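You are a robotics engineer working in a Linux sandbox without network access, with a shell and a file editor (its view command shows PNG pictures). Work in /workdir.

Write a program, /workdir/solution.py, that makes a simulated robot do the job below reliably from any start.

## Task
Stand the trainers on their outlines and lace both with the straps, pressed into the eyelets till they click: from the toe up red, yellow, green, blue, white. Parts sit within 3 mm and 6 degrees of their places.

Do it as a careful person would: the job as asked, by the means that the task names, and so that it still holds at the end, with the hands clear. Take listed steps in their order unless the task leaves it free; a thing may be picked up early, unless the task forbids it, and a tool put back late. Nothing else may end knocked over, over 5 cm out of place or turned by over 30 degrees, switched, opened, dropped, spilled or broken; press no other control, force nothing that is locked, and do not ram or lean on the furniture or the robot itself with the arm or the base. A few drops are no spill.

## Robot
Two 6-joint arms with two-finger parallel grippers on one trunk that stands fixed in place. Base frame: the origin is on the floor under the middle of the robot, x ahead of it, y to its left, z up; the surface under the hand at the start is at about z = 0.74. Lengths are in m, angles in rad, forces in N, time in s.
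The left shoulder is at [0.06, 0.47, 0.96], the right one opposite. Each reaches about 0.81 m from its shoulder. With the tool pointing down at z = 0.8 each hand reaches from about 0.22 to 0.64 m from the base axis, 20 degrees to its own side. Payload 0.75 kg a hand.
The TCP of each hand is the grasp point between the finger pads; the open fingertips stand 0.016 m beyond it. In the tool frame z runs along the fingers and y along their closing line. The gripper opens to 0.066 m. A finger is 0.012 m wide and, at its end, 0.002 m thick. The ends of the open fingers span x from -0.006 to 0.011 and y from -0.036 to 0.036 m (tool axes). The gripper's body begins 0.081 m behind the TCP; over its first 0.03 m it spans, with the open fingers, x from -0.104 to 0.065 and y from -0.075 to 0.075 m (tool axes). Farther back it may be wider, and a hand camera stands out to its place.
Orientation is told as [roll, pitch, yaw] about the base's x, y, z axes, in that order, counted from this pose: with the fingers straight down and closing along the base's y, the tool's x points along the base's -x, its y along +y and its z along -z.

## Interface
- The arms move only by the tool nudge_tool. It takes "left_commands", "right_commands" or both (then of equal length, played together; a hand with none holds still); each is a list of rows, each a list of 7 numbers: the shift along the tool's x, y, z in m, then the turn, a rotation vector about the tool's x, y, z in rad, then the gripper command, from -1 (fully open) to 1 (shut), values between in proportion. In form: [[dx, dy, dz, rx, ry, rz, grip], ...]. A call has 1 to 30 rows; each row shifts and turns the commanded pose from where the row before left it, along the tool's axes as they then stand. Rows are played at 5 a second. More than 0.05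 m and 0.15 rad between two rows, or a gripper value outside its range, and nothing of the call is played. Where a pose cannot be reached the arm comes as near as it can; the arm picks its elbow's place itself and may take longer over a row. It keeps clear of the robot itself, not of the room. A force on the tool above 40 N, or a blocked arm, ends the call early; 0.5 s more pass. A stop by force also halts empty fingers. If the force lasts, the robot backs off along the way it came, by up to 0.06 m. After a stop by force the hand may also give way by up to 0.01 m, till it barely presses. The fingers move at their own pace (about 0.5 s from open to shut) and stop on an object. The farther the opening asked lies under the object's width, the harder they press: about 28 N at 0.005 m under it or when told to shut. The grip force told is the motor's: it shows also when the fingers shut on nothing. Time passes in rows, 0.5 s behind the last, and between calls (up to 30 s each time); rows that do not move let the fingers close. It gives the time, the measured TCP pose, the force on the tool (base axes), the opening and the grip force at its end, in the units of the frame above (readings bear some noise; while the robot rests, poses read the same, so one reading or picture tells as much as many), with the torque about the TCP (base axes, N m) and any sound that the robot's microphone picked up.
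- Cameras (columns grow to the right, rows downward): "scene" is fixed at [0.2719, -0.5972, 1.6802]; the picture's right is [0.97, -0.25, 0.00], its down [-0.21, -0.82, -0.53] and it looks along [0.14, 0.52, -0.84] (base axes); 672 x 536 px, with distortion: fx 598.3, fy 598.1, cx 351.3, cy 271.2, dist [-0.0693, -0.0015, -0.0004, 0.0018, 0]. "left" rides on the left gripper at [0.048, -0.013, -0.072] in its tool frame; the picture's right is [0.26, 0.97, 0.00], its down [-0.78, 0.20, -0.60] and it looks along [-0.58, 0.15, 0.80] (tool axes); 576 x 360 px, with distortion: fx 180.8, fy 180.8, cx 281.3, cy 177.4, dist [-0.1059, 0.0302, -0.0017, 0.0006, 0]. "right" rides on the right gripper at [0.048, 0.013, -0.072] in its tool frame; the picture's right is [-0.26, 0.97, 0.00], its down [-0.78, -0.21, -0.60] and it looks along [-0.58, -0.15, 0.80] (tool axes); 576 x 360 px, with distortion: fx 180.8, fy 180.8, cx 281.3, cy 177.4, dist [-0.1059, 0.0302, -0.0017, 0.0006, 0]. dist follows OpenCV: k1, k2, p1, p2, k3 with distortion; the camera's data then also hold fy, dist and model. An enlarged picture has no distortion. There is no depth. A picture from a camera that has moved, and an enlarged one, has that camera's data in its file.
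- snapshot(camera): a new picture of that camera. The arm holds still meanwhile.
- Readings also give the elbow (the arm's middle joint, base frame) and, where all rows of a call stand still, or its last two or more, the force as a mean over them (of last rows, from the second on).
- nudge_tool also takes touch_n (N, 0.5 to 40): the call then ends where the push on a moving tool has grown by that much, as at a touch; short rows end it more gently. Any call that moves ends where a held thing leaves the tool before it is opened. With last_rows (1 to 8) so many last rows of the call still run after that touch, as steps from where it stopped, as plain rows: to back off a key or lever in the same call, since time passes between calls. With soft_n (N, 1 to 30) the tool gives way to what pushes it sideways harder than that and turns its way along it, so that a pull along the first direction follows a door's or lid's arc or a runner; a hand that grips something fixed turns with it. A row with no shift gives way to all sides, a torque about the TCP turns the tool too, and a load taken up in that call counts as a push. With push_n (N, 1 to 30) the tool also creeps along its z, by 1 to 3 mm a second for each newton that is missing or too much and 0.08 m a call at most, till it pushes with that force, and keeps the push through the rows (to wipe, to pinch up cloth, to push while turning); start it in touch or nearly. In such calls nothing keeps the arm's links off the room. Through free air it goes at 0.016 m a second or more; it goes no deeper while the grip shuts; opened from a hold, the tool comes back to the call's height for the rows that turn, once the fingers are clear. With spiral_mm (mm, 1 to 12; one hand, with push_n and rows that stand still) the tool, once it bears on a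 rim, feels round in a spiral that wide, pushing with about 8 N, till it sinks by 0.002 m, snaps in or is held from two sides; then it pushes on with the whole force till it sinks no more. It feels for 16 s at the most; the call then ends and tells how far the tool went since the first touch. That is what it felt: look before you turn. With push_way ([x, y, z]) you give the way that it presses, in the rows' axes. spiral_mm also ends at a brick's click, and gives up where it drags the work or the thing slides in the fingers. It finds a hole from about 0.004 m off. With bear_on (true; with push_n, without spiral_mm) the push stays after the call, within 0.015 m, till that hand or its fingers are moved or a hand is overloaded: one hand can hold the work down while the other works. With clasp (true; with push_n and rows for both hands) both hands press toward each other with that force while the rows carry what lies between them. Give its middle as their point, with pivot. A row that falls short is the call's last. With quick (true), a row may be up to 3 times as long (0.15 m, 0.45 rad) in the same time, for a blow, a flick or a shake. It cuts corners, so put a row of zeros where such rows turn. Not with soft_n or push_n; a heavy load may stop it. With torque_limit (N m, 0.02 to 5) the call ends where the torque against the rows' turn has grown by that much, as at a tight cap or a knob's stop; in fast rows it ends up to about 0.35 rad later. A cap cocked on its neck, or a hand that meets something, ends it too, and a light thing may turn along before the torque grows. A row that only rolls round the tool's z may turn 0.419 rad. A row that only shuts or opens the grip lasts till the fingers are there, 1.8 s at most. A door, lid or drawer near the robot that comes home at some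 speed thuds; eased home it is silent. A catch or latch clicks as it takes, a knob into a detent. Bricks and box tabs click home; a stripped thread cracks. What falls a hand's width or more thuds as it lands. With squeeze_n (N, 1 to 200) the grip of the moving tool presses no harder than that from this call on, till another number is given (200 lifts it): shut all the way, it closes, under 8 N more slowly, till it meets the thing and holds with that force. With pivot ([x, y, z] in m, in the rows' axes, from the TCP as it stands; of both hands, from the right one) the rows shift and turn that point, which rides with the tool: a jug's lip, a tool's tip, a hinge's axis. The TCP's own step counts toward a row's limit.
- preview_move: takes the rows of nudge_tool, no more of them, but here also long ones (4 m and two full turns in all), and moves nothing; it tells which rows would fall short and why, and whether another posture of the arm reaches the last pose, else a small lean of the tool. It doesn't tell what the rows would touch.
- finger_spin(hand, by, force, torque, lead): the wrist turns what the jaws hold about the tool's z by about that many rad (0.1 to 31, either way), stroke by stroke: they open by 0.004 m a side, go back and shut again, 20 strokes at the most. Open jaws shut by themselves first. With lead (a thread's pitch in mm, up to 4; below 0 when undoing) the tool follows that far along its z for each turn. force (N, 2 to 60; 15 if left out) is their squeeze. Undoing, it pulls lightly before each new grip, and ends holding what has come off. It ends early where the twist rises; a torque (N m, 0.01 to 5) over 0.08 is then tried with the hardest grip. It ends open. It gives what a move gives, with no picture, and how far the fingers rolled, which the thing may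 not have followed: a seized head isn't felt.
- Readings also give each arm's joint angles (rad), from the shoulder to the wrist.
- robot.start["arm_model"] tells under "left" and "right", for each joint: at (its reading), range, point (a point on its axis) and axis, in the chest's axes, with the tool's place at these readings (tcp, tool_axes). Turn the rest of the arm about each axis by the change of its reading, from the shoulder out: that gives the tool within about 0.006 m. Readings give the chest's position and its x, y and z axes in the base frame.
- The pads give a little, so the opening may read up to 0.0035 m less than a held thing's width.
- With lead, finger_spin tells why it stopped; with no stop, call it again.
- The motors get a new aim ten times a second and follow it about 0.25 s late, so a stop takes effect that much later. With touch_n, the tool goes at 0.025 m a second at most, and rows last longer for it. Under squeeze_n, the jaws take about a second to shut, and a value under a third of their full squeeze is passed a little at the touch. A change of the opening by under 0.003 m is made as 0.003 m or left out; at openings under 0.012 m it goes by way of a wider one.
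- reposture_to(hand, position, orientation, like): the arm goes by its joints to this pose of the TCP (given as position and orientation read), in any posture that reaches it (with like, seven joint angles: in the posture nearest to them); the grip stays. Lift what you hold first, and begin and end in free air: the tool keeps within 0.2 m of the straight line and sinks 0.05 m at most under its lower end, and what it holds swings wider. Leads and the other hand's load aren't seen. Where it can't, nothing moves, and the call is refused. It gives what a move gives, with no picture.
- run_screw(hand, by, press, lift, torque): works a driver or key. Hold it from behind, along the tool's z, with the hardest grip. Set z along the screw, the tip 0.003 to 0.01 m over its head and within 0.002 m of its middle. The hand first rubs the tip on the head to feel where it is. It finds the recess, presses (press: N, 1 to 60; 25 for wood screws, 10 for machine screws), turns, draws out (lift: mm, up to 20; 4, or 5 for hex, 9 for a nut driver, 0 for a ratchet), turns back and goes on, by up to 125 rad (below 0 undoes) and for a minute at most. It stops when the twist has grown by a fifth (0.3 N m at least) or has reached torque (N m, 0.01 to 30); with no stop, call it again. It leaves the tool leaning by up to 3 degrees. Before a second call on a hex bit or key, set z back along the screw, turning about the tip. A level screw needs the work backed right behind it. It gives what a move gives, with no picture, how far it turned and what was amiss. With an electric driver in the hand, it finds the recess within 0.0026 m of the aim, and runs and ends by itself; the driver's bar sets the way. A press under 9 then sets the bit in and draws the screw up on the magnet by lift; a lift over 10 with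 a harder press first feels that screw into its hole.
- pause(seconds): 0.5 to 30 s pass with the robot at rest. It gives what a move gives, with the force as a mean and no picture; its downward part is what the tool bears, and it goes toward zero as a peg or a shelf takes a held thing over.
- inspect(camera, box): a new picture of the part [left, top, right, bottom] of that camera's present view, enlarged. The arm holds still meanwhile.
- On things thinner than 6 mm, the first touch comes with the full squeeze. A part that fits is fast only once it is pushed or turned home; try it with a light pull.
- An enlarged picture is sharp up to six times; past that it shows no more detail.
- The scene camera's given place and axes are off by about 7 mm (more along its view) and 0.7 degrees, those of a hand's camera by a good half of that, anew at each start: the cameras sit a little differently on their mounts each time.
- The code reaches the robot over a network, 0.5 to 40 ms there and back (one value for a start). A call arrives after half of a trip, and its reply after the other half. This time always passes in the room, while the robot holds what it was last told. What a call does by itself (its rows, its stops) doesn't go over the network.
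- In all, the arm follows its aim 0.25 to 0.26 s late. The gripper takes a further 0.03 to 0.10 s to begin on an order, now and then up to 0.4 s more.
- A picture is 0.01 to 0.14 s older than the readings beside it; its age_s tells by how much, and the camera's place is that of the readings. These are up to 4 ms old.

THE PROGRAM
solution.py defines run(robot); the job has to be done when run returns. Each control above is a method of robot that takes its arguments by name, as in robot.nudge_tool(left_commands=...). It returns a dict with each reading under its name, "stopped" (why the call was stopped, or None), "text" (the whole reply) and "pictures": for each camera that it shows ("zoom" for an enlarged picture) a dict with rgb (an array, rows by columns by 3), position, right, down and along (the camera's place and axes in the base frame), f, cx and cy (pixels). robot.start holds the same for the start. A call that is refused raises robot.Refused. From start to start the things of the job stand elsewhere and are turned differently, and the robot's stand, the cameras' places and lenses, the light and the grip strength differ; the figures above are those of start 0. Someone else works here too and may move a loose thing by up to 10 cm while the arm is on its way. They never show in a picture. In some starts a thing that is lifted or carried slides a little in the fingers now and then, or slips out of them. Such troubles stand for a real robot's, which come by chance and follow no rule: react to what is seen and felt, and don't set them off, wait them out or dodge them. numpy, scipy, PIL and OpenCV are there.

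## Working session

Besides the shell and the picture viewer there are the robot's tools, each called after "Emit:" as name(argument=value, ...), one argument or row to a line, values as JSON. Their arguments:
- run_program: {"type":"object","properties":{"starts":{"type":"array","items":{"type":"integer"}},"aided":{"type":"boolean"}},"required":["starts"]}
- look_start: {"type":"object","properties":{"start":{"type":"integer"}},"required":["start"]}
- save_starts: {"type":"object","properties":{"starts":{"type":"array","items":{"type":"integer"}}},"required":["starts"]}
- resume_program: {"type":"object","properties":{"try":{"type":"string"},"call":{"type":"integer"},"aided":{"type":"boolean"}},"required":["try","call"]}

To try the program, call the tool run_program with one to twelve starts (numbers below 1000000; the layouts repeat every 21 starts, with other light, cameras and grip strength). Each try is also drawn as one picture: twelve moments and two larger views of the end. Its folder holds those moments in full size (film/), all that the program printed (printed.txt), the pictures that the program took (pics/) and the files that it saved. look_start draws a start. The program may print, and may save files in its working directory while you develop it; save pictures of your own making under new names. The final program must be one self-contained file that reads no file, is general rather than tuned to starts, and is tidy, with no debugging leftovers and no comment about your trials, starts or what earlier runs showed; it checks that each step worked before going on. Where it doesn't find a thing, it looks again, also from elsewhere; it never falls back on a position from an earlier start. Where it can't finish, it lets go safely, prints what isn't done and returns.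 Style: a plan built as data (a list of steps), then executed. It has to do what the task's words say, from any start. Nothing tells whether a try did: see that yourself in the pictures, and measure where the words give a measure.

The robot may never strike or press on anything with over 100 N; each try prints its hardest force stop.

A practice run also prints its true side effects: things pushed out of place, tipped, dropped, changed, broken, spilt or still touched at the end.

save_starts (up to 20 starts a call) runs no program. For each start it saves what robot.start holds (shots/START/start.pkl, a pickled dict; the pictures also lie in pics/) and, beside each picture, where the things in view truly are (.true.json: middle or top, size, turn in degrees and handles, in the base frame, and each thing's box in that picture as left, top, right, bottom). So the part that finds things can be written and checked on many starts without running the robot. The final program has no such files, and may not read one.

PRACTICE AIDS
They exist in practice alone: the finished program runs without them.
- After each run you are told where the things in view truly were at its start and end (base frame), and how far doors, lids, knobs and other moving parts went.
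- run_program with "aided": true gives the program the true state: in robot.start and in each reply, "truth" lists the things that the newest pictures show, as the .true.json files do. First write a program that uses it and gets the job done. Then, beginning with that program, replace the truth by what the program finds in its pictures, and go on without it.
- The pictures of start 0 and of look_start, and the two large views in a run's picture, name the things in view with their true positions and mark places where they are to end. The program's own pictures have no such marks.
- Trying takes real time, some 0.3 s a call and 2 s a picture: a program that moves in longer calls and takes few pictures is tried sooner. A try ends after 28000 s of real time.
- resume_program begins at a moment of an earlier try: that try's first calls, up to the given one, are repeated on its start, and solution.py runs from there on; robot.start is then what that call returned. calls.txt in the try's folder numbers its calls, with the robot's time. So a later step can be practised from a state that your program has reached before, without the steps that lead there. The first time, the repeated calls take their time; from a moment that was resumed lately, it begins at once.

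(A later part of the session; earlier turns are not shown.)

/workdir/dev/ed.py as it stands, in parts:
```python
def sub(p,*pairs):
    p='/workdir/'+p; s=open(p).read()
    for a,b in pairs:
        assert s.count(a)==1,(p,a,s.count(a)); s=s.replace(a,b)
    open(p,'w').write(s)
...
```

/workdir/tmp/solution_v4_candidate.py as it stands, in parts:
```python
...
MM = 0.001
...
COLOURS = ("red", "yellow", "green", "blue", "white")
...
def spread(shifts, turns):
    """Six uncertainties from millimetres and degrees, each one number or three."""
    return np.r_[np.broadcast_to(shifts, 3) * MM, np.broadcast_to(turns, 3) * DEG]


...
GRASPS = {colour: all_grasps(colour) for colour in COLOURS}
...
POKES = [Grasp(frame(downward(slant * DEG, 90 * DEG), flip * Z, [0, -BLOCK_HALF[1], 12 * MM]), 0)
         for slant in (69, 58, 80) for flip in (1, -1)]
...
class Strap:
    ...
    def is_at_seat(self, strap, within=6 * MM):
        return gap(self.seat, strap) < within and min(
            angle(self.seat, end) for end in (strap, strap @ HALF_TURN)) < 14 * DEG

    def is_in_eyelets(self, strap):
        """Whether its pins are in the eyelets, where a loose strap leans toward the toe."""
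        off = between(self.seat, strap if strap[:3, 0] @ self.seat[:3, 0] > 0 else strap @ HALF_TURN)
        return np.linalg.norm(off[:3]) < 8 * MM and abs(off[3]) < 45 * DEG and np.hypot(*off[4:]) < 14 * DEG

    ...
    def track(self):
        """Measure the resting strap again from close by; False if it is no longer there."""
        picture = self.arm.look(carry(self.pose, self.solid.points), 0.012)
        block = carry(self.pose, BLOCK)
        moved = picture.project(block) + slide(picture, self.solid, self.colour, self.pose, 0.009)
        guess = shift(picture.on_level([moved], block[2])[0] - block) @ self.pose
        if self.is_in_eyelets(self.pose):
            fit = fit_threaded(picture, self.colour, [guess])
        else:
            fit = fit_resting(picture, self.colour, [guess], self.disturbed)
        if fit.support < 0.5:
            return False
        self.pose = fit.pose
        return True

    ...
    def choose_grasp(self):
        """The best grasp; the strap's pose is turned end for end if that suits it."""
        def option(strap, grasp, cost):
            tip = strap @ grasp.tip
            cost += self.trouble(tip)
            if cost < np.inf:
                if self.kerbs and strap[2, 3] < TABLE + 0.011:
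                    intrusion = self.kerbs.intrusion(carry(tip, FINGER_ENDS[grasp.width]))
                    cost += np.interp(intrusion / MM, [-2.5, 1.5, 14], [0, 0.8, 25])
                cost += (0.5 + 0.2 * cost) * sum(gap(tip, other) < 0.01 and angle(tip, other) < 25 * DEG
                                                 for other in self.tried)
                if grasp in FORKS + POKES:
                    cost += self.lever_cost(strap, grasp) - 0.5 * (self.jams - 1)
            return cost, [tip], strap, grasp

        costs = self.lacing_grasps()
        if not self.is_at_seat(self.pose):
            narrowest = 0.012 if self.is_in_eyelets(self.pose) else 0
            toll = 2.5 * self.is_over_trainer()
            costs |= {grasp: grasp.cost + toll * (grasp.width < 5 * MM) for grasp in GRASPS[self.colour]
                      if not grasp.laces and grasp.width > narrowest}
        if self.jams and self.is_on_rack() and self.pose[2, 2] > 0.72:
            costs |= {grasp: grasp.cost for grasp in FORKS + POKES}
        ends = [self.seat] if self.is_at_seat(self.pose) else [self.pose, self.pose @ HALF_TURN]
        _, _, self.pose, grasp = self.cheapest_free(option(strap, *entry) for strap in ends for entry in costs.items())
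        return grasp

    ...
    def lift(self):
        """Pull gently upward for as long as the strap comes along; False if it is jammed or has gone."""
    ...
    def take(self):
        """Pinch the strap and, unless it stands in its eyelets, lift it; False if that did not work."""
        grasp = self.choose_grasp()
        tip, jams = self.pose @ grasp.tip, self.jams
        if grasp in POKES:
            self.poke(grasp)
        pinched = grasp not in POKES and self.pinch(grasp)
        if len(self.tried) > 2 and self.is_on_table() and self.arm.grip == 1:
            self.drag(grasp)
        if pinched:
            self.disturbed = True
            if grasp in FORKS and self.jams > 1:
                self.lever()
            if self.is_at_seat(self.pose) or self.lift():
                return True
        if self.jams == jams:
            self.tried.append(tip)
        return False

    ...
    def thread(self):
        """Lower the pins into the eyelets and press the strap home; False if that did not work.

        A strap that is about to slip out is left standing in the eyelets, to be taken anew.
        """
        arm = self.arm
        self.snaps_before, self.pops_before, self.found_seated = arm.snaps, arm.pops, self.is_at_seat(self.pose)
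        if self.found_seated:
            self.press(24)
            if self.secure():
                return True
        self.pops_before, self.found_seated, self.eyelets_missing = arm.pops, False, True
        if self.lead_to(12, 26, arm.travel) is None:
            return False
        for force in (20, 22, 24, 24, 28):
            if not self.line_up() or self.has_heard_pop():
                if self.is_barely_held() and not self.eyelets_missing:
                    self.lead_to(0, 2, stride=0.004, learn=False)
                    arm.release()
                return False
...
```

```bash
cd /workdir; grep -av '^\s*$' runs/101_start222/printed.txt | awk '/checkpoint 13 /{p=1} p' | cut -c1-200 | head -90
```

```text
== checkpoint 13 call 537 t 516.2 lace right green
521s scene_hints blue strap of the left trainer [[(0.571), (-0.326)], [(0.428), (-0.565)], [(0.396), (-0.52)]]
526s confirm True sup 0.95/138 [ 0.575 -0.325  0.753] yaw156 up[ 0.   -0.01  1.  ]
   grasp L-ends slant46 lean0 flip1 askew0 trouble 0.00 kerb -6.5 jams 0
531s track True sup 0.85/237 [  3.3   0.4 -43.8] [-0.6 -3.5 -0.2]
532s track True sup 0.84/243 [ -1.3   0.7 -23.1] [ 0.4 -0.7  0. ]
533s track True sup 0.85/248 [ -0.5  -0.2 -11.9] [ 0.4 -0.3 -0.1]
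535s pinch True w15.1
536s note right  stopped in row 4 (right hand): the force on the tool passed its limit at 40 N (the reading F [-2.2  0.1 -0.8]
536s ease 30 -> 2.2
536s lift False w14.9
544s confirm True sup 0.78/122 [ 0.528 -0.335  0.762] yaw-18 up[ 0.3  -0.1   0.95]
   grasp S-fork slant-0 lean0 flip-1 askew0 trouble 0.00 kerb -8.8 jams 1
547s track True sup 0.83/120 [ -8.3   1.1 -55.5] [-0.1  8.9 -0.8]
548s track True sup 0.94/144 [ -3.9  -2.1 -24.6] [-0.1  8.4  0.3]
550s track True sup 0.90/137 [  0.6  -0.6 -13.5] [-0.7  1.5  0.2]
552s pinch True w7.8
554s note right  stopped in row 6 (right hand): the force on the tool passed its limit at 40 N (the reading F [ 0.5 -0.5  1.3]
554s ease 33 -> 11.0
556s note right  stopped in row 6 (right hand): the held thing left the tool; the commanded pose is now the F [-2.1 -1.6 -0.3]
556s ease 33 -> 33.2
556s lift False w0.0
560s ease 25 -> 24.6
562s confirm True sup 0.93/139 [ 0.514 -0.318  0.751] yaw122 up[0.27 0.31 0.91]
ATTEMPT Error free
    for option in sorted((option for option in options if option[0] < np.inf), key=lambda option: option[0]):
                  ~~~~~~^^^^^^^^^^^^^^^^^^^^^^^^^^^^^^^^^^^^^^^^^^^^^^^^^^^^^^^^^^^^^^^^^^^^^^^^^^^^^^^^^^^^
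  File "/workdir/tmp/built.py", line 1693, in <genexpr>
    for option in sorted((option for option in options if option[0] < np.inf), key=lambda option: option[0]):
                                               ^^^^^^^
  File "/workdir/tmp/built.py", line 1739, in <genexpr>
    _, _, self.pose, grasp = self.cheapest_free(option(strap, *entry) for strap in ends for entry in costs.items())
                                                ~~~~~~^^^^^^^^^^^^^^^
  File "/workdir/tmp/built.py", line 1722, in option
    intrusion = self.kerbs.intrusion(carry(tip, FINGER_ENDS[grasp.width]))
                                                ~~~~~~~~~~~^^^^^^^^^^^^^
KeyError: 0
564s confirm True sup 0.93/140 [ 0.514 -0.318  0.751] yaw122 up[0.27 0.31 0.91]
ATTEMPT Error free
    for option in sorted((option for option in options if option[0] < np.inf), key=lambda option: option[0]):
                  ~~~~~~^^^^^^^^^^^^^^^^^^^^^^^^^^^^^^^^^^^^^^^^^^^^^^^^^^^^^^^^^^^^^^^^^^^^^^^^^^^^^^^^^^^^
  File "/workdir/tmp/built.py", line 1693, in <genexpr>
    for option in sorted((option for option in options if option[0] < np.inf), key=lambda option: option[0]):
                                               ^^^^^^^
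  File "/workdir/tmp/built.py", line 1739, in <genexpr>
    _, _, self.pose, grasp = self.cheapest_free(option(strap, *entry) for strap in ends for entry in costs.items())
                                                ~~~~~~^^^^^^^^^^^^^^^
  File "/workdir/tmp/built.py", line 1722, in option
    intrusion = self.kerbs.intrusion(carry(tip, FINGER_ENDS[grasp.width]))
                                                ~~~~~~~~~~~^^^^^^^^^^^^^
KeyError: 0
566s confirm True sup 0.94/143 [ 0.513 -0.319  0.75 ] yaw122 up[0.27 0.31 0.91]
ATTEMPT Error free
    for option in sorted((option for option in options if option[0] < np.inf), key=lambda option: option[0]):
                  ~~~~~~^^^^^^^^^^^^^^^^^^^^^^^^^^^^^^^^^^^^^^^^^^^^^^^^^^^^^^^^^^^^^^^^^^^^^^^^^^^^^^^^^^^^
  File "/workdir/tmp/built.py", line 1693, in <genexpr>
    for option in sorted((option for option in options if option[0] < np.inf), key=lambda option: option[0]):
                                               ^^^^^^^
  File "/workdir/tmp/built.py", line 1739, in <genexpr>
    _, _, self.pose, grasp = self.cheapest_free(option(strap, *entry) for strap in ends for entry in costs.items())
                                                ~~~~~~^^^^^^^^^^^^^^^
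  File "/workdir/tmp/built.py", line 1722, in option
    intrusion = self.kerbs.intrusion(carry(tip, FINGER_ENDS[grasp.width]))
                                                ~~~~~~~~~~~^^^^^^^^^^^^^
KeyError: 0
STEP FAILED ('lace', 'left', 'blue') KeyError(0)
RSS MB 377 cpu 30.430031
```

```bash
cd /workdir; grep -av '^\s*$' runs/101_start205/printed.txt | sed -n 392,450p | cut -c1-220; cat src/75_grasps.py
```

```text
== checkpoint 17 call 619 t 644.1 lace right white
654s is_seated red True [-0.  -1.  -0.2] [ 1.   0.1 -1.1] sup 0.77/154
654s is_seated yellow True [-0.  -1.  -0.2] [ 0.6  0.2 -1.5] sup 0.97/195
654s is_seated green True [ 0.  -1.  -0.2] [ 0.3  0.2 -0.6] sup 0.97/204
654s is_seated blue True [-0.  -1.  -0.2] [ 0.1  0.1 -0.7] sup 0.97/206
654s is_seated white True [ 0.  -1.  -0.2] [-0.5  0.1  0.1] sup 0.93/202
654s missing left [] clicks [5, 5]
654s way_home [0.9 0.5]
CEN l LOOK [] est [-0.9 -0.5] true [-1.  -0.3  0. ] t0
654s way_home [0.9 0.5]
655s is_seated white True [-0.  -1.  -0.2] [-0.5  0.1  0.2] sup 0.95/199
   grasp L-ends slant54 lean0 flip1 askew0 trouble 0.00 kerb -99.0 jams 0
658s track True sup 0.68/160 [ 13.9  -0.3 -49. ] [ -0.8 -12.8  -0.3]
659s track True sup 0.76/192 [ -3.5  -1.  -18. ] [0.4 5.7 0.3]
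660s track True sup 0.73/178 [  1.8   1.6 -14.5] [ 0.4 -6.9  0.6]
661s track True sup 0.82/206 [-0.1 -0.4 -7.1] [-0.4  5.6 -0.6]
664s pinch True w15.0
666s press None [ 0.2 -2.7 -0.6] [ 7.9 -0.2  0.5] F[-0.2 -0.7 -1.6]
667s ease 3 -> 0.2
668s ease 8 -> 1.4
ATTEMPT Error lace
    if taken and self.is_fit_to_lace() and self.thread():
                                           ~~~~~~~~~~~^^
  File "/workdir/dev/tracer.py", line 8, in g
    try: r=f(*a,**k)
           ~^^^^^^^^
  File "/workdir/tmp/built.py", line 2005, in thread
    if self.secure():
       ~~~~~~~~~~~^^
  File "/workdir/dev/tracer.py", line 8, in g
    try: r=f(*a,**k)
           ~^^^^^^^^
  File "/workdir/tmp/built.py", line 1982, in secure
    off = self.measure()
  File "/workdir/dev/tracer.py", line 8, in g
    try: r=f(*a,**k)
           ~^^^^^^^^
  File "/workdir/tmp/built.py", line 1925, in measure
    for guess in [trainer.pose] + [self.trainer_under(self.pose)] * (self.found_seated or self.has_clicked()):
                                  ~~~~~~~~~~~~~~~~~~~~~~~~~~~~~~~~^~~~~~~~~~~~~~~~~~~~~~~~~~~~~~~~~~~~~~~~~~~
TypeError: can't multiply sequence by non-int of type 'numpy.bool'
669s ease -12 -> 1.6
675s is_seated white True [ 0.  -1.  -0.2] [-0.5  0.   0. ] sup 0.95/201
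   grasp L-ends slant54 lean0 flip1 askew0 trouble 0.00 kerb -99.0 jams 0
678s track True sup 0.70/167 [ 10.1  -2.3 -51. ] [ -1.7 -12.1  -0.8]
679s track True sup 0.81/206 [ -1.9  -1.6 -18.8] [1.9 4.4 1.1]
680s track True sup 0.72/177 [  2.    0.3 -14.6] [ 0.1 -7.6  0.5]
681s track True sup 0.81/203 [ 0.3 -0.5 -6.3] [ 0.2  7.5 -0.5]
683s pinch True w15.0
685s press None [-0.6  0.2 -0. ] [ 8.  -0.7  0.3] F[ 1.2  1.6 -0.3]
686s ease 3 -> 0.1
687s ease 8 -> 1.4
ATTEMPT Error lace
    if taken and self.is_fit_to_lace() and self.thread():
                                           ~~~~~~~~~~~^^
  File "/workdir/dev/tracer.py", line 8, in g
    try: r=f(*a,**k)
           ~^^^^^^^^
  File "/workdir/tmp/built.py", line 2005, in thread
# ------------------------------------------------------------------ grasps

class Grasp:
    """Where the tip goes in a strap's axes, and where it sits once the fingers have shut.

    A grasp that laces can carry the strap straight into the eyelets; with any
    other the strap is first laid where such a grasp is possible.
    """

    def __init__(self, held, width, laces=False, cost=0.0, askew=(0, 0)):
        self.held, self.width, self.laces, self.cost = held, width, laces, cost
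        yaw, roll = askew
        self.tip = pose(rot(Y * yaw) @ held[:3, :3] @ rot(X * roll), held[:3, 3])


def slanted(slant, flip):
    """A tip that closes along a strap, slanted from over it toward its side, and its pad's points in millimetres."""
    low = 4.95 * abs(np.cos(slant)) - 4.07
    tip = frame([0, -np.sin(slant), -np.cos(slant)], flip * X, [0, low * MM, 0])
    back, across = np.mgrid[0:12:25j, 0:1:41j].reshape(2, -1)
    pad = np.c_[(9.9 + 0.538 * back) * across - 4.95 - 0.339 * back, 0 * back, -back]
    return tip, carry(tip, pad * MM).T / MM


def by_the_ends(slant, flip):
    """Pinch the block's ends just above the band."""
    tip, (_, y, z) = slanted(slant, flip)
    band = 6.6 + 1.7 * np.sqrt(np.maximum(1 - (y / 3.23) ** 2, 0))
    return shift(Z * MM * ((band - z)[abs(y) < 3.23].max() + 0.2)) @ tip


def by_the_pin(x, slant, flip):
    """Pinch a pin of a fallen strap just under its head."""
    tip, (_, y, z) = slanted(slant, flip)
    return shift([x, 0, -MM * (z[abs(y) < 3.9].max() + 0.3)]) @ tip


def across_the_block(down, closing, lean):
    """Pinch two long faces of the block, leaning along the strap."""
    depth = 4.07 - 4.95 * abs(np.sin(lean)) if down[1] else 1.5
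    return frame(down * np.cos(lean) + X * np.sin(lean), closing,
                 BLOCK + MM * (down * depth + X * 2.5 * np.sin(lean)))


def by_the_band(end, flip, lean):
    """Pinch the band of a lying strap between the block and a head."""
    slope = rot(Y * end * 12 * DEG)
    return frame(slope @ [np.sin(lean), -np.cos(lean), 0], flip * slope[:, 2],
                 MM * np.array([15 * end, 4.95 * abs(np.sin(lean)) - 4.07, 5.5]))


def all_grasps(colour):
    length, width, height = 2 * BLOCK_HALF
    grasps = [Grasp(by_the_ends(slant * DEG, flip), length, True, cost) for slant, flip, cost in (
        (54, 1, 0), (50, 1, 0.01), (60, 1, 0.02), (46, 1, 0.03), (66, 1, 0.1), (54, -1, 0.15), (46, -1, 0.2))]
    for flip in (1, -1):
        plain = [(by_the_ends(slant * DEG, flip), length, 0.0008 * abs(slant - 75))
                 for slant in (0, 25, 44, 54, 66, 78, 90, 102)]
        for lean in (0, -15, 15, -28, 28, -38, 38, -46, 46):
            plain += [(across_the_block(-Y, flip * Z, lean * DEG), height, 0.0008 * abs(lean)),
                      (across_the_block(-Z, flip * Y, lean * DEG), width, 0.0008 * abs(lean)),
                      (across_the_block(Z, flip * Y, lean * DEG), width, 0.0008 * abs(lean))]
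        plain += [(by_the_band(end, flip, lean * DEG), 3.4 * MM, 0.15 + 0.002 * abs(lean))
                  for end in (1, -1) for lean in (0, -12, 12)]
        plain += [(by_the_pin(end * PIN_SPAN[colour] / 2, slant * DEG, flip), 2.9 * MM, 0.15 + 0.001 * abs(slant - 95))
                  for end in (1, -1) for slant in (60, 70, 90, 105, 120, 135, 155, 180)]
        grasps += [Grasp(held, size, False, 0.3 + cost + (abs(yaw) + (1.5 if size > 3 * MM else 4) * abs(roll)) / 100,
                         (yaw * DEG, roll * DEG))
                   for held, size, cost in plain for yaw in (0, -15, 15) for roll in (0, -10, 10)]
    return grasps


GRASPS = {colour: all_grasps(colour) for colour in COLOURS}
FORKS = [Grasp(turned(np.eye(4), Y * lean * DEG) @ frame(-Z, flip * Y, Z * 2.2 * MM), 2 * BLOCK_HALF[1],
               cost=0.04 * abs(lean)) for lean in (0, -15, 15, -25, 25) for flip in (1, -1)]
POKES = [Grasp(frame(downward(slant * DEG, 90 * DEG), flip * Z, [0, -BLOCK_HALF[1], 12 * MM]), 0)
         for slant in (69, 58, 80) for flip in (1, -1)]
HALF_TURN = pose(rot(Z * np.pi))
PLAY = 0.01


def finger_corners(opening, backs):
    """The corners of both fingers at these distances behind their ends."""
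    return np.vstack([lump[4:] for back in backs for lump in finger_solid(opening, back).lumps])


REACHING = np.vstack([HAND, finger_corners(0.026, (0.035, 0.05, 0.065, 0.08))])
FINGER_ENDS = {width: finger_corners(width + PLAY, (0, 0.005, 0.01, 0.016, 0.024, 0.035))
               for width in {grasp.width for grasp in GRASPS[COLOURS[0]]}}
```

```bash
cd /workdir; grep -av '^\s*$' runs/101_start205/printed.txt | sed -n 450,560p | grep -av '^  \(File\|  \)' | cut -c1-220 | head -60; grep -ac "ATTEMPT Error" runs/101_*/printed.txt;  grep -ah "Error:" runs/101_*/printed.txt | sort | uniq -c
```

```text
TypeError: can't multiply sequence by non-int of type 'numpy.bool'
689s ease -12 -> 1.6
694s is_seated white True [-0.  -1.  -0.2] [-0.5  0.   0.2] sup 0.95/202
   grasp L-ends slant54 lean0 flip1 askew0 trouble 0.00 kerb -99.0 jams 0
697s track True sup 0.65/152 [ 12.6   0.3 -51.7] [  0.4 -11.7   0.4]
698s track True sup 0.78/207 [ -2.4  -3.4 -17.2] [-0.1  4.  -0.2]
699s track True sup 0.74/181 [  0.7   0.1 -13.5] [ 0.4 -7.1  0.5]
702s pinch True w15.0
703s ease 9 -> 2.8
705s ease 30 -> 18.1
706s ease 30 -> 20.3
706s check_hold True w15.0 sup 0.79/217 [ 0.2 -1.3  0.2] [-18.3  -1.2   0.3]
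706s lift True w15.0
714s note right  stopped in row 24 (right hand): the held thing left the tool; the commanded pose is now th F [-3.  -3.  -1.3]
714s check_hold False w0.0 nofit [ 0.2 -1.3  0.2] [-18.3  -1.2   0.3]
714s put_aside False [ 0.508 -0.234  0.915] yaw-100 up[-0.81  0.13  0.57]
717s ease 24 -> 31.2
722s confirm False sup 0.15/12 [ 0.592 -0.335  0.775] yaw-20 up[-0.76 -0.46 -0.46]
722s seek_near False [ 0.508 -0.234  0.74 ]
727s scene_hints white strap of the left trainer [[(0.499), (-0.425)], [(0.56), (-0.421)], [(0.631), (-0.151)], [(0.468), (-0.162)]]
734s has_ends False
734s confirm False sup 0.79/131 [ 0.46  -0.408  0.758] yaw0 up[-0.02 -0.09  1.  ]
734s confirm True sup 0.70/99 [ 0.537 -0.408  0.758] yaw-0 up[-0.03 -0.08  1.  ]
   grasp L-ends slant50 lean0 flip1 askew0 trouble 0.00 kerb -11.6 jams 0
741s track False sup 0.15/52 [  2.1   0.  -46.9] [0.5 0.3 0.2]
741s pinch False w25.8
746s confirm False sup 0.61/91 [ 0.533 -0.407  0.759] yaw-180 up[ 0.    0.01 -1.  ]
746s confirm False sup 0.53/75 [ 0.574 -0.408  0.753] yaw177 up[ 0.   -0.02  1.  ]
746s confirm False sup 0.53/75 [ 0.584 -0.407  0.756] yaw180 up[ 0.01  0.   -1.  ]
746s confirm False sup 0.54/79 [ 0.566 -0.407  0.755] yaw180 up[-0.01  0.   -1.  ]
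746s confirm False sup 0.60/90 [ 0.535 -0.407  0.755] yaw-0 up[ 0.  0. -1.]
746s confirm False sup 0.54/56 [ 0.431 -0.496  0.774] yaw-34 up[ 0.61 -0.32  0.72]
746s seek_near False [ 0.537 -0.408  0.74 ]
754s scene_hints white strap of the left trainer [[(0.507), (-0.425)], [(0.56), (-0.421)], [(0.631), (-0.151)], [(0.468), (-0.162)]]
762s confirm False sup 0.47/76 [ 0.474 -0.41   0.756] yaw4 up[0.05 0.04 1.  ]
762s confirm False sup 0.40/40 [ 0.5   -0.412  0.777] yaw21 up[-0.89  0.28 -0.35]
762s confirm False sup 0.55/78 [ 0.546 -0.408  0.756] yaw180 up[ 0.03  0.12 -0.99]
762s has_ends False
762s confirm False sup 0.67/100 [ 0.511 -0.408  0.753] yaw180 up[-0. -0.  1.]
762s confirm False sup 0.61/57 [ 0.571 -0.407  0.754] yaw1 up[-0.  0. -1.]
762s has_ends False
762s confirm False sup 0.65/102 [ 0.507 -0.408  0.754] yaw180 up[-0.    0.01 -1.  ]
762s seek_near False [ 0.507 -0.425  0.779]
767s confirm False sup 0.17/26 [ 0.538 -0.511  0.771] yaw-151 up[-0.2   0.97 -0.17]
767s confirm True sup 0.64/88 [ 0.597 -0.408  0.756] yaw-180 up[ 0.04 -0.04  1.  ]
   grasp S-wid slant-0 lean0 flip-1 askew0 trouble 0.00 kerb -10.6 jams 0
770s track True sup 0.54/78 [ -7.1  -0.6 -57.2] [-1.8  6.4  0.3]
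772s track False sup 0.36/54 [  1.4   2.3 -22.5] [-0.3  0.2 -0.2]
772s pinch False w19.0
774s has_ends False
774s confirm False sup 0.61/93 [ 0.583 -0.407  0.761] yaw0 up[ 0.02  0.01 -1.  ]
774s confirm False sup 0.57/85 [ 0.595 -0.407  0.763] yaw-180 up[ 0.02  0.   -1.  ]
774s confirm False sup 0.52/80 [ 0.57  -0.407  0.776] yaw1 up[-0.52 -0.14 -0.84]
774s confirm False sup 0.45/66 [ 0.613 -0.407  0.757] yaw-0 up[ 0.02  0.01 -1.  ]
774s confirm False sup 0.61/94 [ 0.583 -0.407  0.756] yaw0 up[ 0. -0. -1.]
774s confirm False sup 0.58/86 [ 0.593 -0.407  0.756] yaw0 up[ 0.  0. -1.]
774s confirm False sup 0.41/61 [ 0.618 -0.407  0.756] yaw-0 up[0.01 0.07 1.  ]
774s confirm False sup 0.45/46 [ 0.579 -0.406  0.764] yaw178 up[-0.9  -0.16  0.4 ]
774s seek_near False [ 0.596 -0.407  0.74 ]
783s scene_hints white strap of the left trainer [[(0.56), (-0.421)], [(0.496), (-0.424)], [(0.631), (-0.151)], [(0.468), (-0.162)]]
runs/101_start205/printed.txt:2
runs/101_start214/printed.txt:3
runs/101_start217/printed.txt:3
runs/101_start219/printed.txt:3
runs/101_start220/printed.txt:3
runs/101_start221/printed.txt:3
runs/101_start222/printed.txt:3
runs/101_start223/printed.txt:3
runs/101_start224/printed.txt:3
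runs/101_start225/printed.txt:3
      3 KeyError: 0
     26 TypeError: can't multiply sequence by non-int of type 'numpy.bool'
```

```bash
cd /workdir; grep -n "def fit_threaded" -B22 -A22 src/30_vision.py src/60_spotting.py | cut -d- -f3- | cut -c1-150; grep -n "SEAT_SLIP\|^LEANING\|^BLOCK\|^SEAT_HEIGHT" src/*.py; grep -n "def attempt" -A14 src/*.py
```

```text
        best = ranking[np.union1d(best_of_its_kind, np.arange(4 + len(rests) // 200))]
        places = picture.on_level(peak + nudges[scores.argmax(0)[best]], blocks[best, 2])
        found.append((scores.max(), [shift(p - blocks[k]) @ rests[k] for p, k in zip(places, best)]))
    found.sort(key=lambda entry: -entry[0])
    return [(score, poses) for k, (score, poses) in enumerate(found)
            if score > 0.3 and all(gap(poses[0], other[0]) > apart for _, other in found[:k])]


def fit_resting(picture, colour, guesses, disturbed=False):
    """The best fit from these guesses; unless it was disturbed, a strap lies flat or stands upright."""
    fits = []
    for guess in guesses:
        level = abs(guess[2, 1:3]).max() > np.cos(7 * DEG)
        view = picture.plain if guess[2, 3] > RACK + 0.04 else picture
        if level:
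            doubt = spread([5, 10, 5], [1.5, 8, 1.5]) if is_lying(guess) else spread([5, 5, 6], [2, 4, 8])
            fits.append((0.04, Fit(view, STRAPS[colour], colour, guess, doubt, 2.5 * MM)))
        if disturbed or not level:
            fits.append((0, Fit(view, STRAPS[colour], colour, guess, spread(8, [15, 8, 8]), 2.5 * MM)))
    return max(fits, key=lambda entry: entry[0] + entry[1].support)[1]


src/60_spotting.py:107:def fit_threaded(picture, colour, guesses):
    """The best fit from these guesses of a strap whose pins are hidden in the eyelets."""
    return max((Fit(picture.plain, SEATED[colour], colour, guess, spread(5, 4), 2 * MM) for guess in guesses),
               key=lambda fit: fit.support)


def fit_held(picture, colour, guess, doubt):
    """Fit a strap that the fingers hold; if that is unclear, start from nearby too."""
    best = Fit(picture, STRAPS[colour], colour, guess, doubt, 2 * MM)
    starts = [(shift(picture.pose[:3, 1] * sign * off * MM) @ guess, doubt, 1.2 * MM)
              for off in (1.5, 3, 4.5, 6) for sign in (1, -1)]
    starts += [(turned(guess, Y * pitch * DEG), 4 * doubt, 7 * MM) for pitch in (0, 20, -20, 40, -40)]
    for start in starts:
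        if best.support < 0.7:
            best = max(best, Fit(picture, STRAPS[colour], colour, *start), key=lambda fit: fit.support)
    return best


def has_ends(picture, colour, strap):
    """Whether what looks like a strap ends at its heads, as a streak of light does not."""
    heads, beyond = (
        sample(picture.layer(colour), picture.project(carry(strap, np.array(
            [X * end * (PIN_SPAN[colour] / 2 + more) + lattice([-MM, -MM, MM], [MM, MM, 3 * MM], MM)
src/20_shapes.py:8:BLOCK_HALF = np.array([7.94, 4.47, 5.39]) * MM
src/20_shapes.py:9:BLOCK = np.array([0, 0, 9.56]) * MM
src/20_shapes.py:17:SEAT_HEIGHT = 2.9 * MM
src/20_shapes.py:18:SEAT_SLIP = np.array([0, -1.0, -0.2]) * MM
src/20_shapes.py:19:LEANING = step(np.r_[0, 1.5 * MM, -2.8 * MM, -27 * DEG, 0, 0])
src/80_strap.py:44:        return shift(strap[:3, 3] - carry(self.seat, SEAT_SLIP)) @ self.trainer.pose
src/10_geometry.py:29:def attempt(action, *arguments):
src/10_geometry.py-30-    """Call an action; None if it has worked, else what went wrong."""
src/10_geometry.py-31-    try:
src/10_geometry.py-32-        action(*arguments)
src/10_geometry.py-33-    except Exception as error:
src/10_geometry.py-34-        return str(error) or type(error).__name__
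src/10_geometry.py-35-    return None
src/10_geometry.py-36-
src/10_geometry.py-37-
src/10_geometry.py-38-# ---------------------------------------------------------------- geometry
src/10_geometry.py-39-
src/10_geometry.py-40-def unit(v):
src/10_geometry.py-41-    v = np.asarray(v, float)
src/10_geometry.py-42-    return v / np.linalg.norm(v, axis=-1, keepdims=True)
src/10_geometry.py-43-
```

```bash
cd /workdir; cat > tmp/edit102.py <<'EOF'
import sys; sys.path.insert(0,'/workdir/dev')
from ed import *
sub('src/75_grasps.py',("for grasp in GRASPS[COLOURS[0]]}}","for grasp in GRASPS[COLOURS[0]] + POKES}}"))
sub('src/60_spotting.py',
("def fit_threaded(picture, colour, guesses):","def fit_threaded(picture, colour, guesses, doubt=spread(5, 4)):"),
("guess, spread(5, 4), 2 * MM) for guess in guesses),","guess, doubt, 2 * MM) for guess in guesses),"))
sub('src/80_strap.py',
("""        if self.is_in_eyelets(self.pose):
            fit = fit_threaded(picture, self.colour, [guess])
""","""        if self.found_seated:
            fit = fit_threaded(picture, self.colour, [guess], spread(5, 0.3))
        elif self.is_in_eyelets(self.pose):
            fit = fit_threaded(picture, self.colour, [guess])
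"""),
("""        if not self.is_at_seat(self.pose):
            narrowest""","""        if not self.found_seated:
            narrowest"""),
("ends = [self.seat] if self.is_at_seat(self.pose) else","ends = [self.seat] if self.found_seated else"),
("""        \"\"\"Pinch the strap and, unless it stands in its eyelets, lift it; False if that did not work.\"\"\"
""","""        \"\"\"Pinch the strap and, unless it is found seated, lift it; False if that did not work.\"\"\"
        self.found_seated = bool(self.is_at_seat(self.pose))
"""),
("if self.is_at_seat(self.pose) or self.lift():","if self.found_seated or self.lift():"),
("self.snaps_before, self.pops_before, self.found_seated = arm.snaps, arm.pops, self.is_at_seat(self.pose)","self.snaps_before, self.pops_before = arm.snaps, arm.pops"),
)
EOF
python3 tmp/edit102.py; python3 tmp/build.py; cp solution.py tmp/solution_v4_candidate.py; cp tmp/solution_v3.py solution.py; grep -n "def spread" -A6 src/10_geometry.py; sed -n '/^class Fit/,/^def /p' src/30_vision.py; for r in 08 09 10; do grep -ah "Error" runs/${r}*_start*/printed.txt | grep -av ATTEMPT | cut -c1-100 | sort | uniq -c; done
```

```text
maybe unused: []
lines 2221 long []
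io: ['print(', 'print(', 'print(']
class Fit:
    """A shape's pose, refined from a guess by the edges in one picture.

    doubt: how far the guess may be off, as shifts and turns in the shape's axes.
    reach: how far from the guess an edge is looked for at first.
    support and count tell the share and the number of outline points that lie on an edge.
    """

    def __init__(self, picture, shape, stuff, guess, doubt, reach, contrast=0.02):
        self.picture, self.pose = picture, guess
        self.support, self.count = 0.0, 0
        stiffness = 1 / np.asarray(doubt, float) ** 2
        layer = picture.layer(stuff)
        first = reach * picture.pixels_per_metre(carry(guess, shape.points.mean(0)))
        reaches = [r for r in first * 0.62 ** np.arange(8) if r > 3.5] + [3.5, 3, 3]
        for r in reaches:
            points, normals = shape.outline(picture, self.pose)
            uv = picture.project(carry(self.pose, points))
            seen = picture.shows(uv)
            if seen.sum() < 12:
                return
            points, normals, uv = points[seen], normals[seen], uv[seen]
            along, steep = nearest_edges(blur(layer, r / 10) if r > 8 else layer, uv, normals, r,
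                                         stuff == "white")
            targets = uv + normals * along[:, None]
            clear = np.clip(steep / max(np.percentile(steep, 60), 1e-4), 0, 1) ** 2
            scale = max(r / 4, 0.7)
            for _ in range(3):
                world = carry(self.pose, points)
                miss = ((picture.project(world) - targets) * normals).sum(1)
                p = picture.local(world)
                pull = np.c_[normals, -(normals * p[:, :2]).sum(1) / p[:, 2]] * picture.f / p[:, 2:]
                pull = pull @ picture.pose[:3, :3].T @ self.pose[:3, :3]
                slope = np.c_[pull, np.cross(points, pull)]
                weight = clear / (scale ** 2 + miss ** 2) / 4
                self.pose = self.pose @ step(-np.linalg.solve(
                    slope.T @ (slope * weight[:, None]) + np.diag(stiffness),
                    slope.T @ (weight * miss) + stiffness * between(guess, self.pose)))
        tangents = normals[:, ::-1] * [1, -1]
        askew = abs(sample(layer, (targets + tangents)[None]) - sample(layer, (targets - tangents)[None]))[0]
        agree = (abs(miss) < 1.3) & (steep > contrast) & (askew < 0.7 * steep)
        self.support, self.count = agree.mean(), int(agree.sum())


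def spread(shifts, turns):
      3 KeyError: 0
      8 STEP FAILED ('centre', 'left') TypeError("can't multiply sequence by non-int of type 'numpy.bool'")
      1 STEP FAILED ('lace', 'left', 'blue') KeyError(0)
     26 TypeError: can't multiply sequence by non-int of type 'numpy.bool'
```

```bash
cd /workdir; for s in 214 217 219 220 221 223 224 225; do echo "== $s"; grep -av '^\s*$' runs/101_start$s/printed.txt | awk '/checkpoint 17 /{p=1} p' | grep -a "track\|pinch\|lift" | cut -c1-90 | head -6; done; python3 -m pyflakes tmp/solution_v4_candidate.py 2>&1 | head
```

```text
== 214
852s track True sup 0.72/170 [ 12.4  -3.4 -53.9] [ -0.9 -10.8  -0.8]
854s track True sup 0.82/208 [  1.7  -0.6 -19.7] [0.8 5.1 0.2]
855s track True sup 0.70/173 [  3.2  -1.1 -13.2] [ 0.1 -7.5  0.2]
856s track True sup 0.83/192 [ 2.5  1.4 -6.5] [-0.4  7.3 -0.6]
858s pinch True w14.7
873s track True sup 0.69/165 [ 12.9   0.2 -48.5] [ -1.5 -10.7  -0.7]
== 217
807s track True sup 0.72/174 [ 19.1  -0.7 -46. ] [ 0.4 -9.8 -0.2]
808s track True sup 0.82/204 [ -6.4  -0.4 -21.4] [-0.5  6.1  0.5]
809s track True sup 0.77/188 [  2.6   2.  -15.1] [ 0.2 -8.5  0.4]
810s track True sup 0.85/208 [-3.  -0.2 -8.6] [-0.5  8.   0.2]
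812s pinch True w14.9
826s track True sup 0.75/170 [  7.3   2.3 -48.9] [-1.  -8.3  0.7]
== 219
882s track True sup 0.76/174 [  7.3   3.  -50.5] [ 0.1 -7.8 -1.6]
883s track True sup 0.77/194 [ -1.3  -1.8 -21.7] [-1.1  2.  -0.5]
884s track True sup 0.72/176 [  4.1  -0.8 -14. ] [ 0.1 -5.9 -0.1]
885s track True sup 0.80/198 [ 0.8 -1.8 -6.4] [ 0.2  6.4 -0.1]
887s pinch True w14.7
901s track True sup 0.78/185 [ 12.3   0.4 -48.5] [ -1.6 -10.7  -2.5]
== 220
739s track True sup 0.75/179 [ 12.8  -0.9 -48.4] [ -0.5 -11.2  -1. ]
741s track True sup 0.86/216 [ -5.9  -0.9 -21.4] [0.4 7.1 0.6]
742s track True sup 0.73/182 [  1.8   0.1 -14.2] [-0.2 -7.9  0.3]
743s track True sup 0.83/207 [-1.8 -1.5 -6.9] [0.6 6.9 0.4]
745s pinch True w14.9
760s track True sup 0.74/177 [ 13.4  -2.8 -50.3] [ -0.  -11.   -0.9]
== 221
672s track True sup 0.72/168 [ 11.8  -0.  -53.4] [-0.1 -9.8  0.1]
673s track True sup 0.80/205 [ -3.7   0.2 -19.2] [-0.5  4.  -0.1]
674s track True sup 0.72/179 [  2.5   1.2 -14.9] [-0.  -6.9  0.2]
675s track True sup 0.84/208 [ 0.5 -0.2 -6.4] [-0.5  6.4 -0.2]
678s pinch True w14.9
692s track True sup 0.73/172 [ 12.7  -0.4 -52.3] [ -0.2 -10.4  -0.2]
== 223
730s track True sup 0.68/163 [ 11.2  -3.3 -51.7] [-2.6 -7.8 -1.6]
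731s track True sup 0.73/180 [  1.6   1.  -22.8] [ 1.  -2.3  0.6]
732s track True sup 0.73/183 [ -0.3   0.  -11.6] [ 1.4 -1.6  0.7]
735s pinch True w14.7
750s track True sup 0.55/132 [ 12.1  -0.3 -45.7] [-1.1 -8.8 -0.9]
751s track True sup 0.82/205 [ -5.    0.8 -21.7] [1.3 2.3 1.2]
== 224
1144s track True sup 0.59/143 [  5.8   1.7 -35.7] [ 0.3 -0.3 -0.4]
1145s track True sup 0.81/193 [-13.3   5.1 -27. ] [-0.6 -0.6  1. ]
1146s track True sup 0.75/187 [ -0.3  -0.9 -12.7] [-0.   1.6 -0.2]
1148s pinch True w15.0
1164s track True sup 0.68/163 [ 14.2  -2.4 -47.6] [ -1.5 -12.6  -1.2]
1165s track True sup 0.79/202 [ -6.5  -3.7 -18.5] [1.5 7.3 0.8]
== 225
665s track True sup 0.74/180 [  9.8  -3.4 -50.2] [ -1.4 -11.3  -1.3]
666s track True sup 0.85/213 [ -1.3  -1.8 -18.1] [0.7 6.  0.1]
668s track True sup 0.71/178 [  2.1  -0.4 -12.8] [-0.2 -7.8  0.2]
669s track True sup 0.83/207 [-1.6  0.  -7.8] [ 0.3  8.1 -0. ]
671s pinch True w14.9
686s track True sup 0.72/172 [ 12.2   1.  -48.4] [ -1.9 -11.7  -1.2]
python3.13: No module named pyflakes
```

```bash
cd /workdir; printf "import sys; sys.path.insert(0,'/workdir/dev'); import e30\ndef run(robot): e30.run(robot)\n" > solution.py; python3 -c "
import sys; sys.path.insert(0,'/workdir/dev'); import e30; print('ok', sorted(e30.S.FINGER_ENDS))"
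```

```text
ok [0, 0.0029, 0.0034, np.float64(0.00894), np.float64(0.01078), np.float64(0.015880000000000002)]
```

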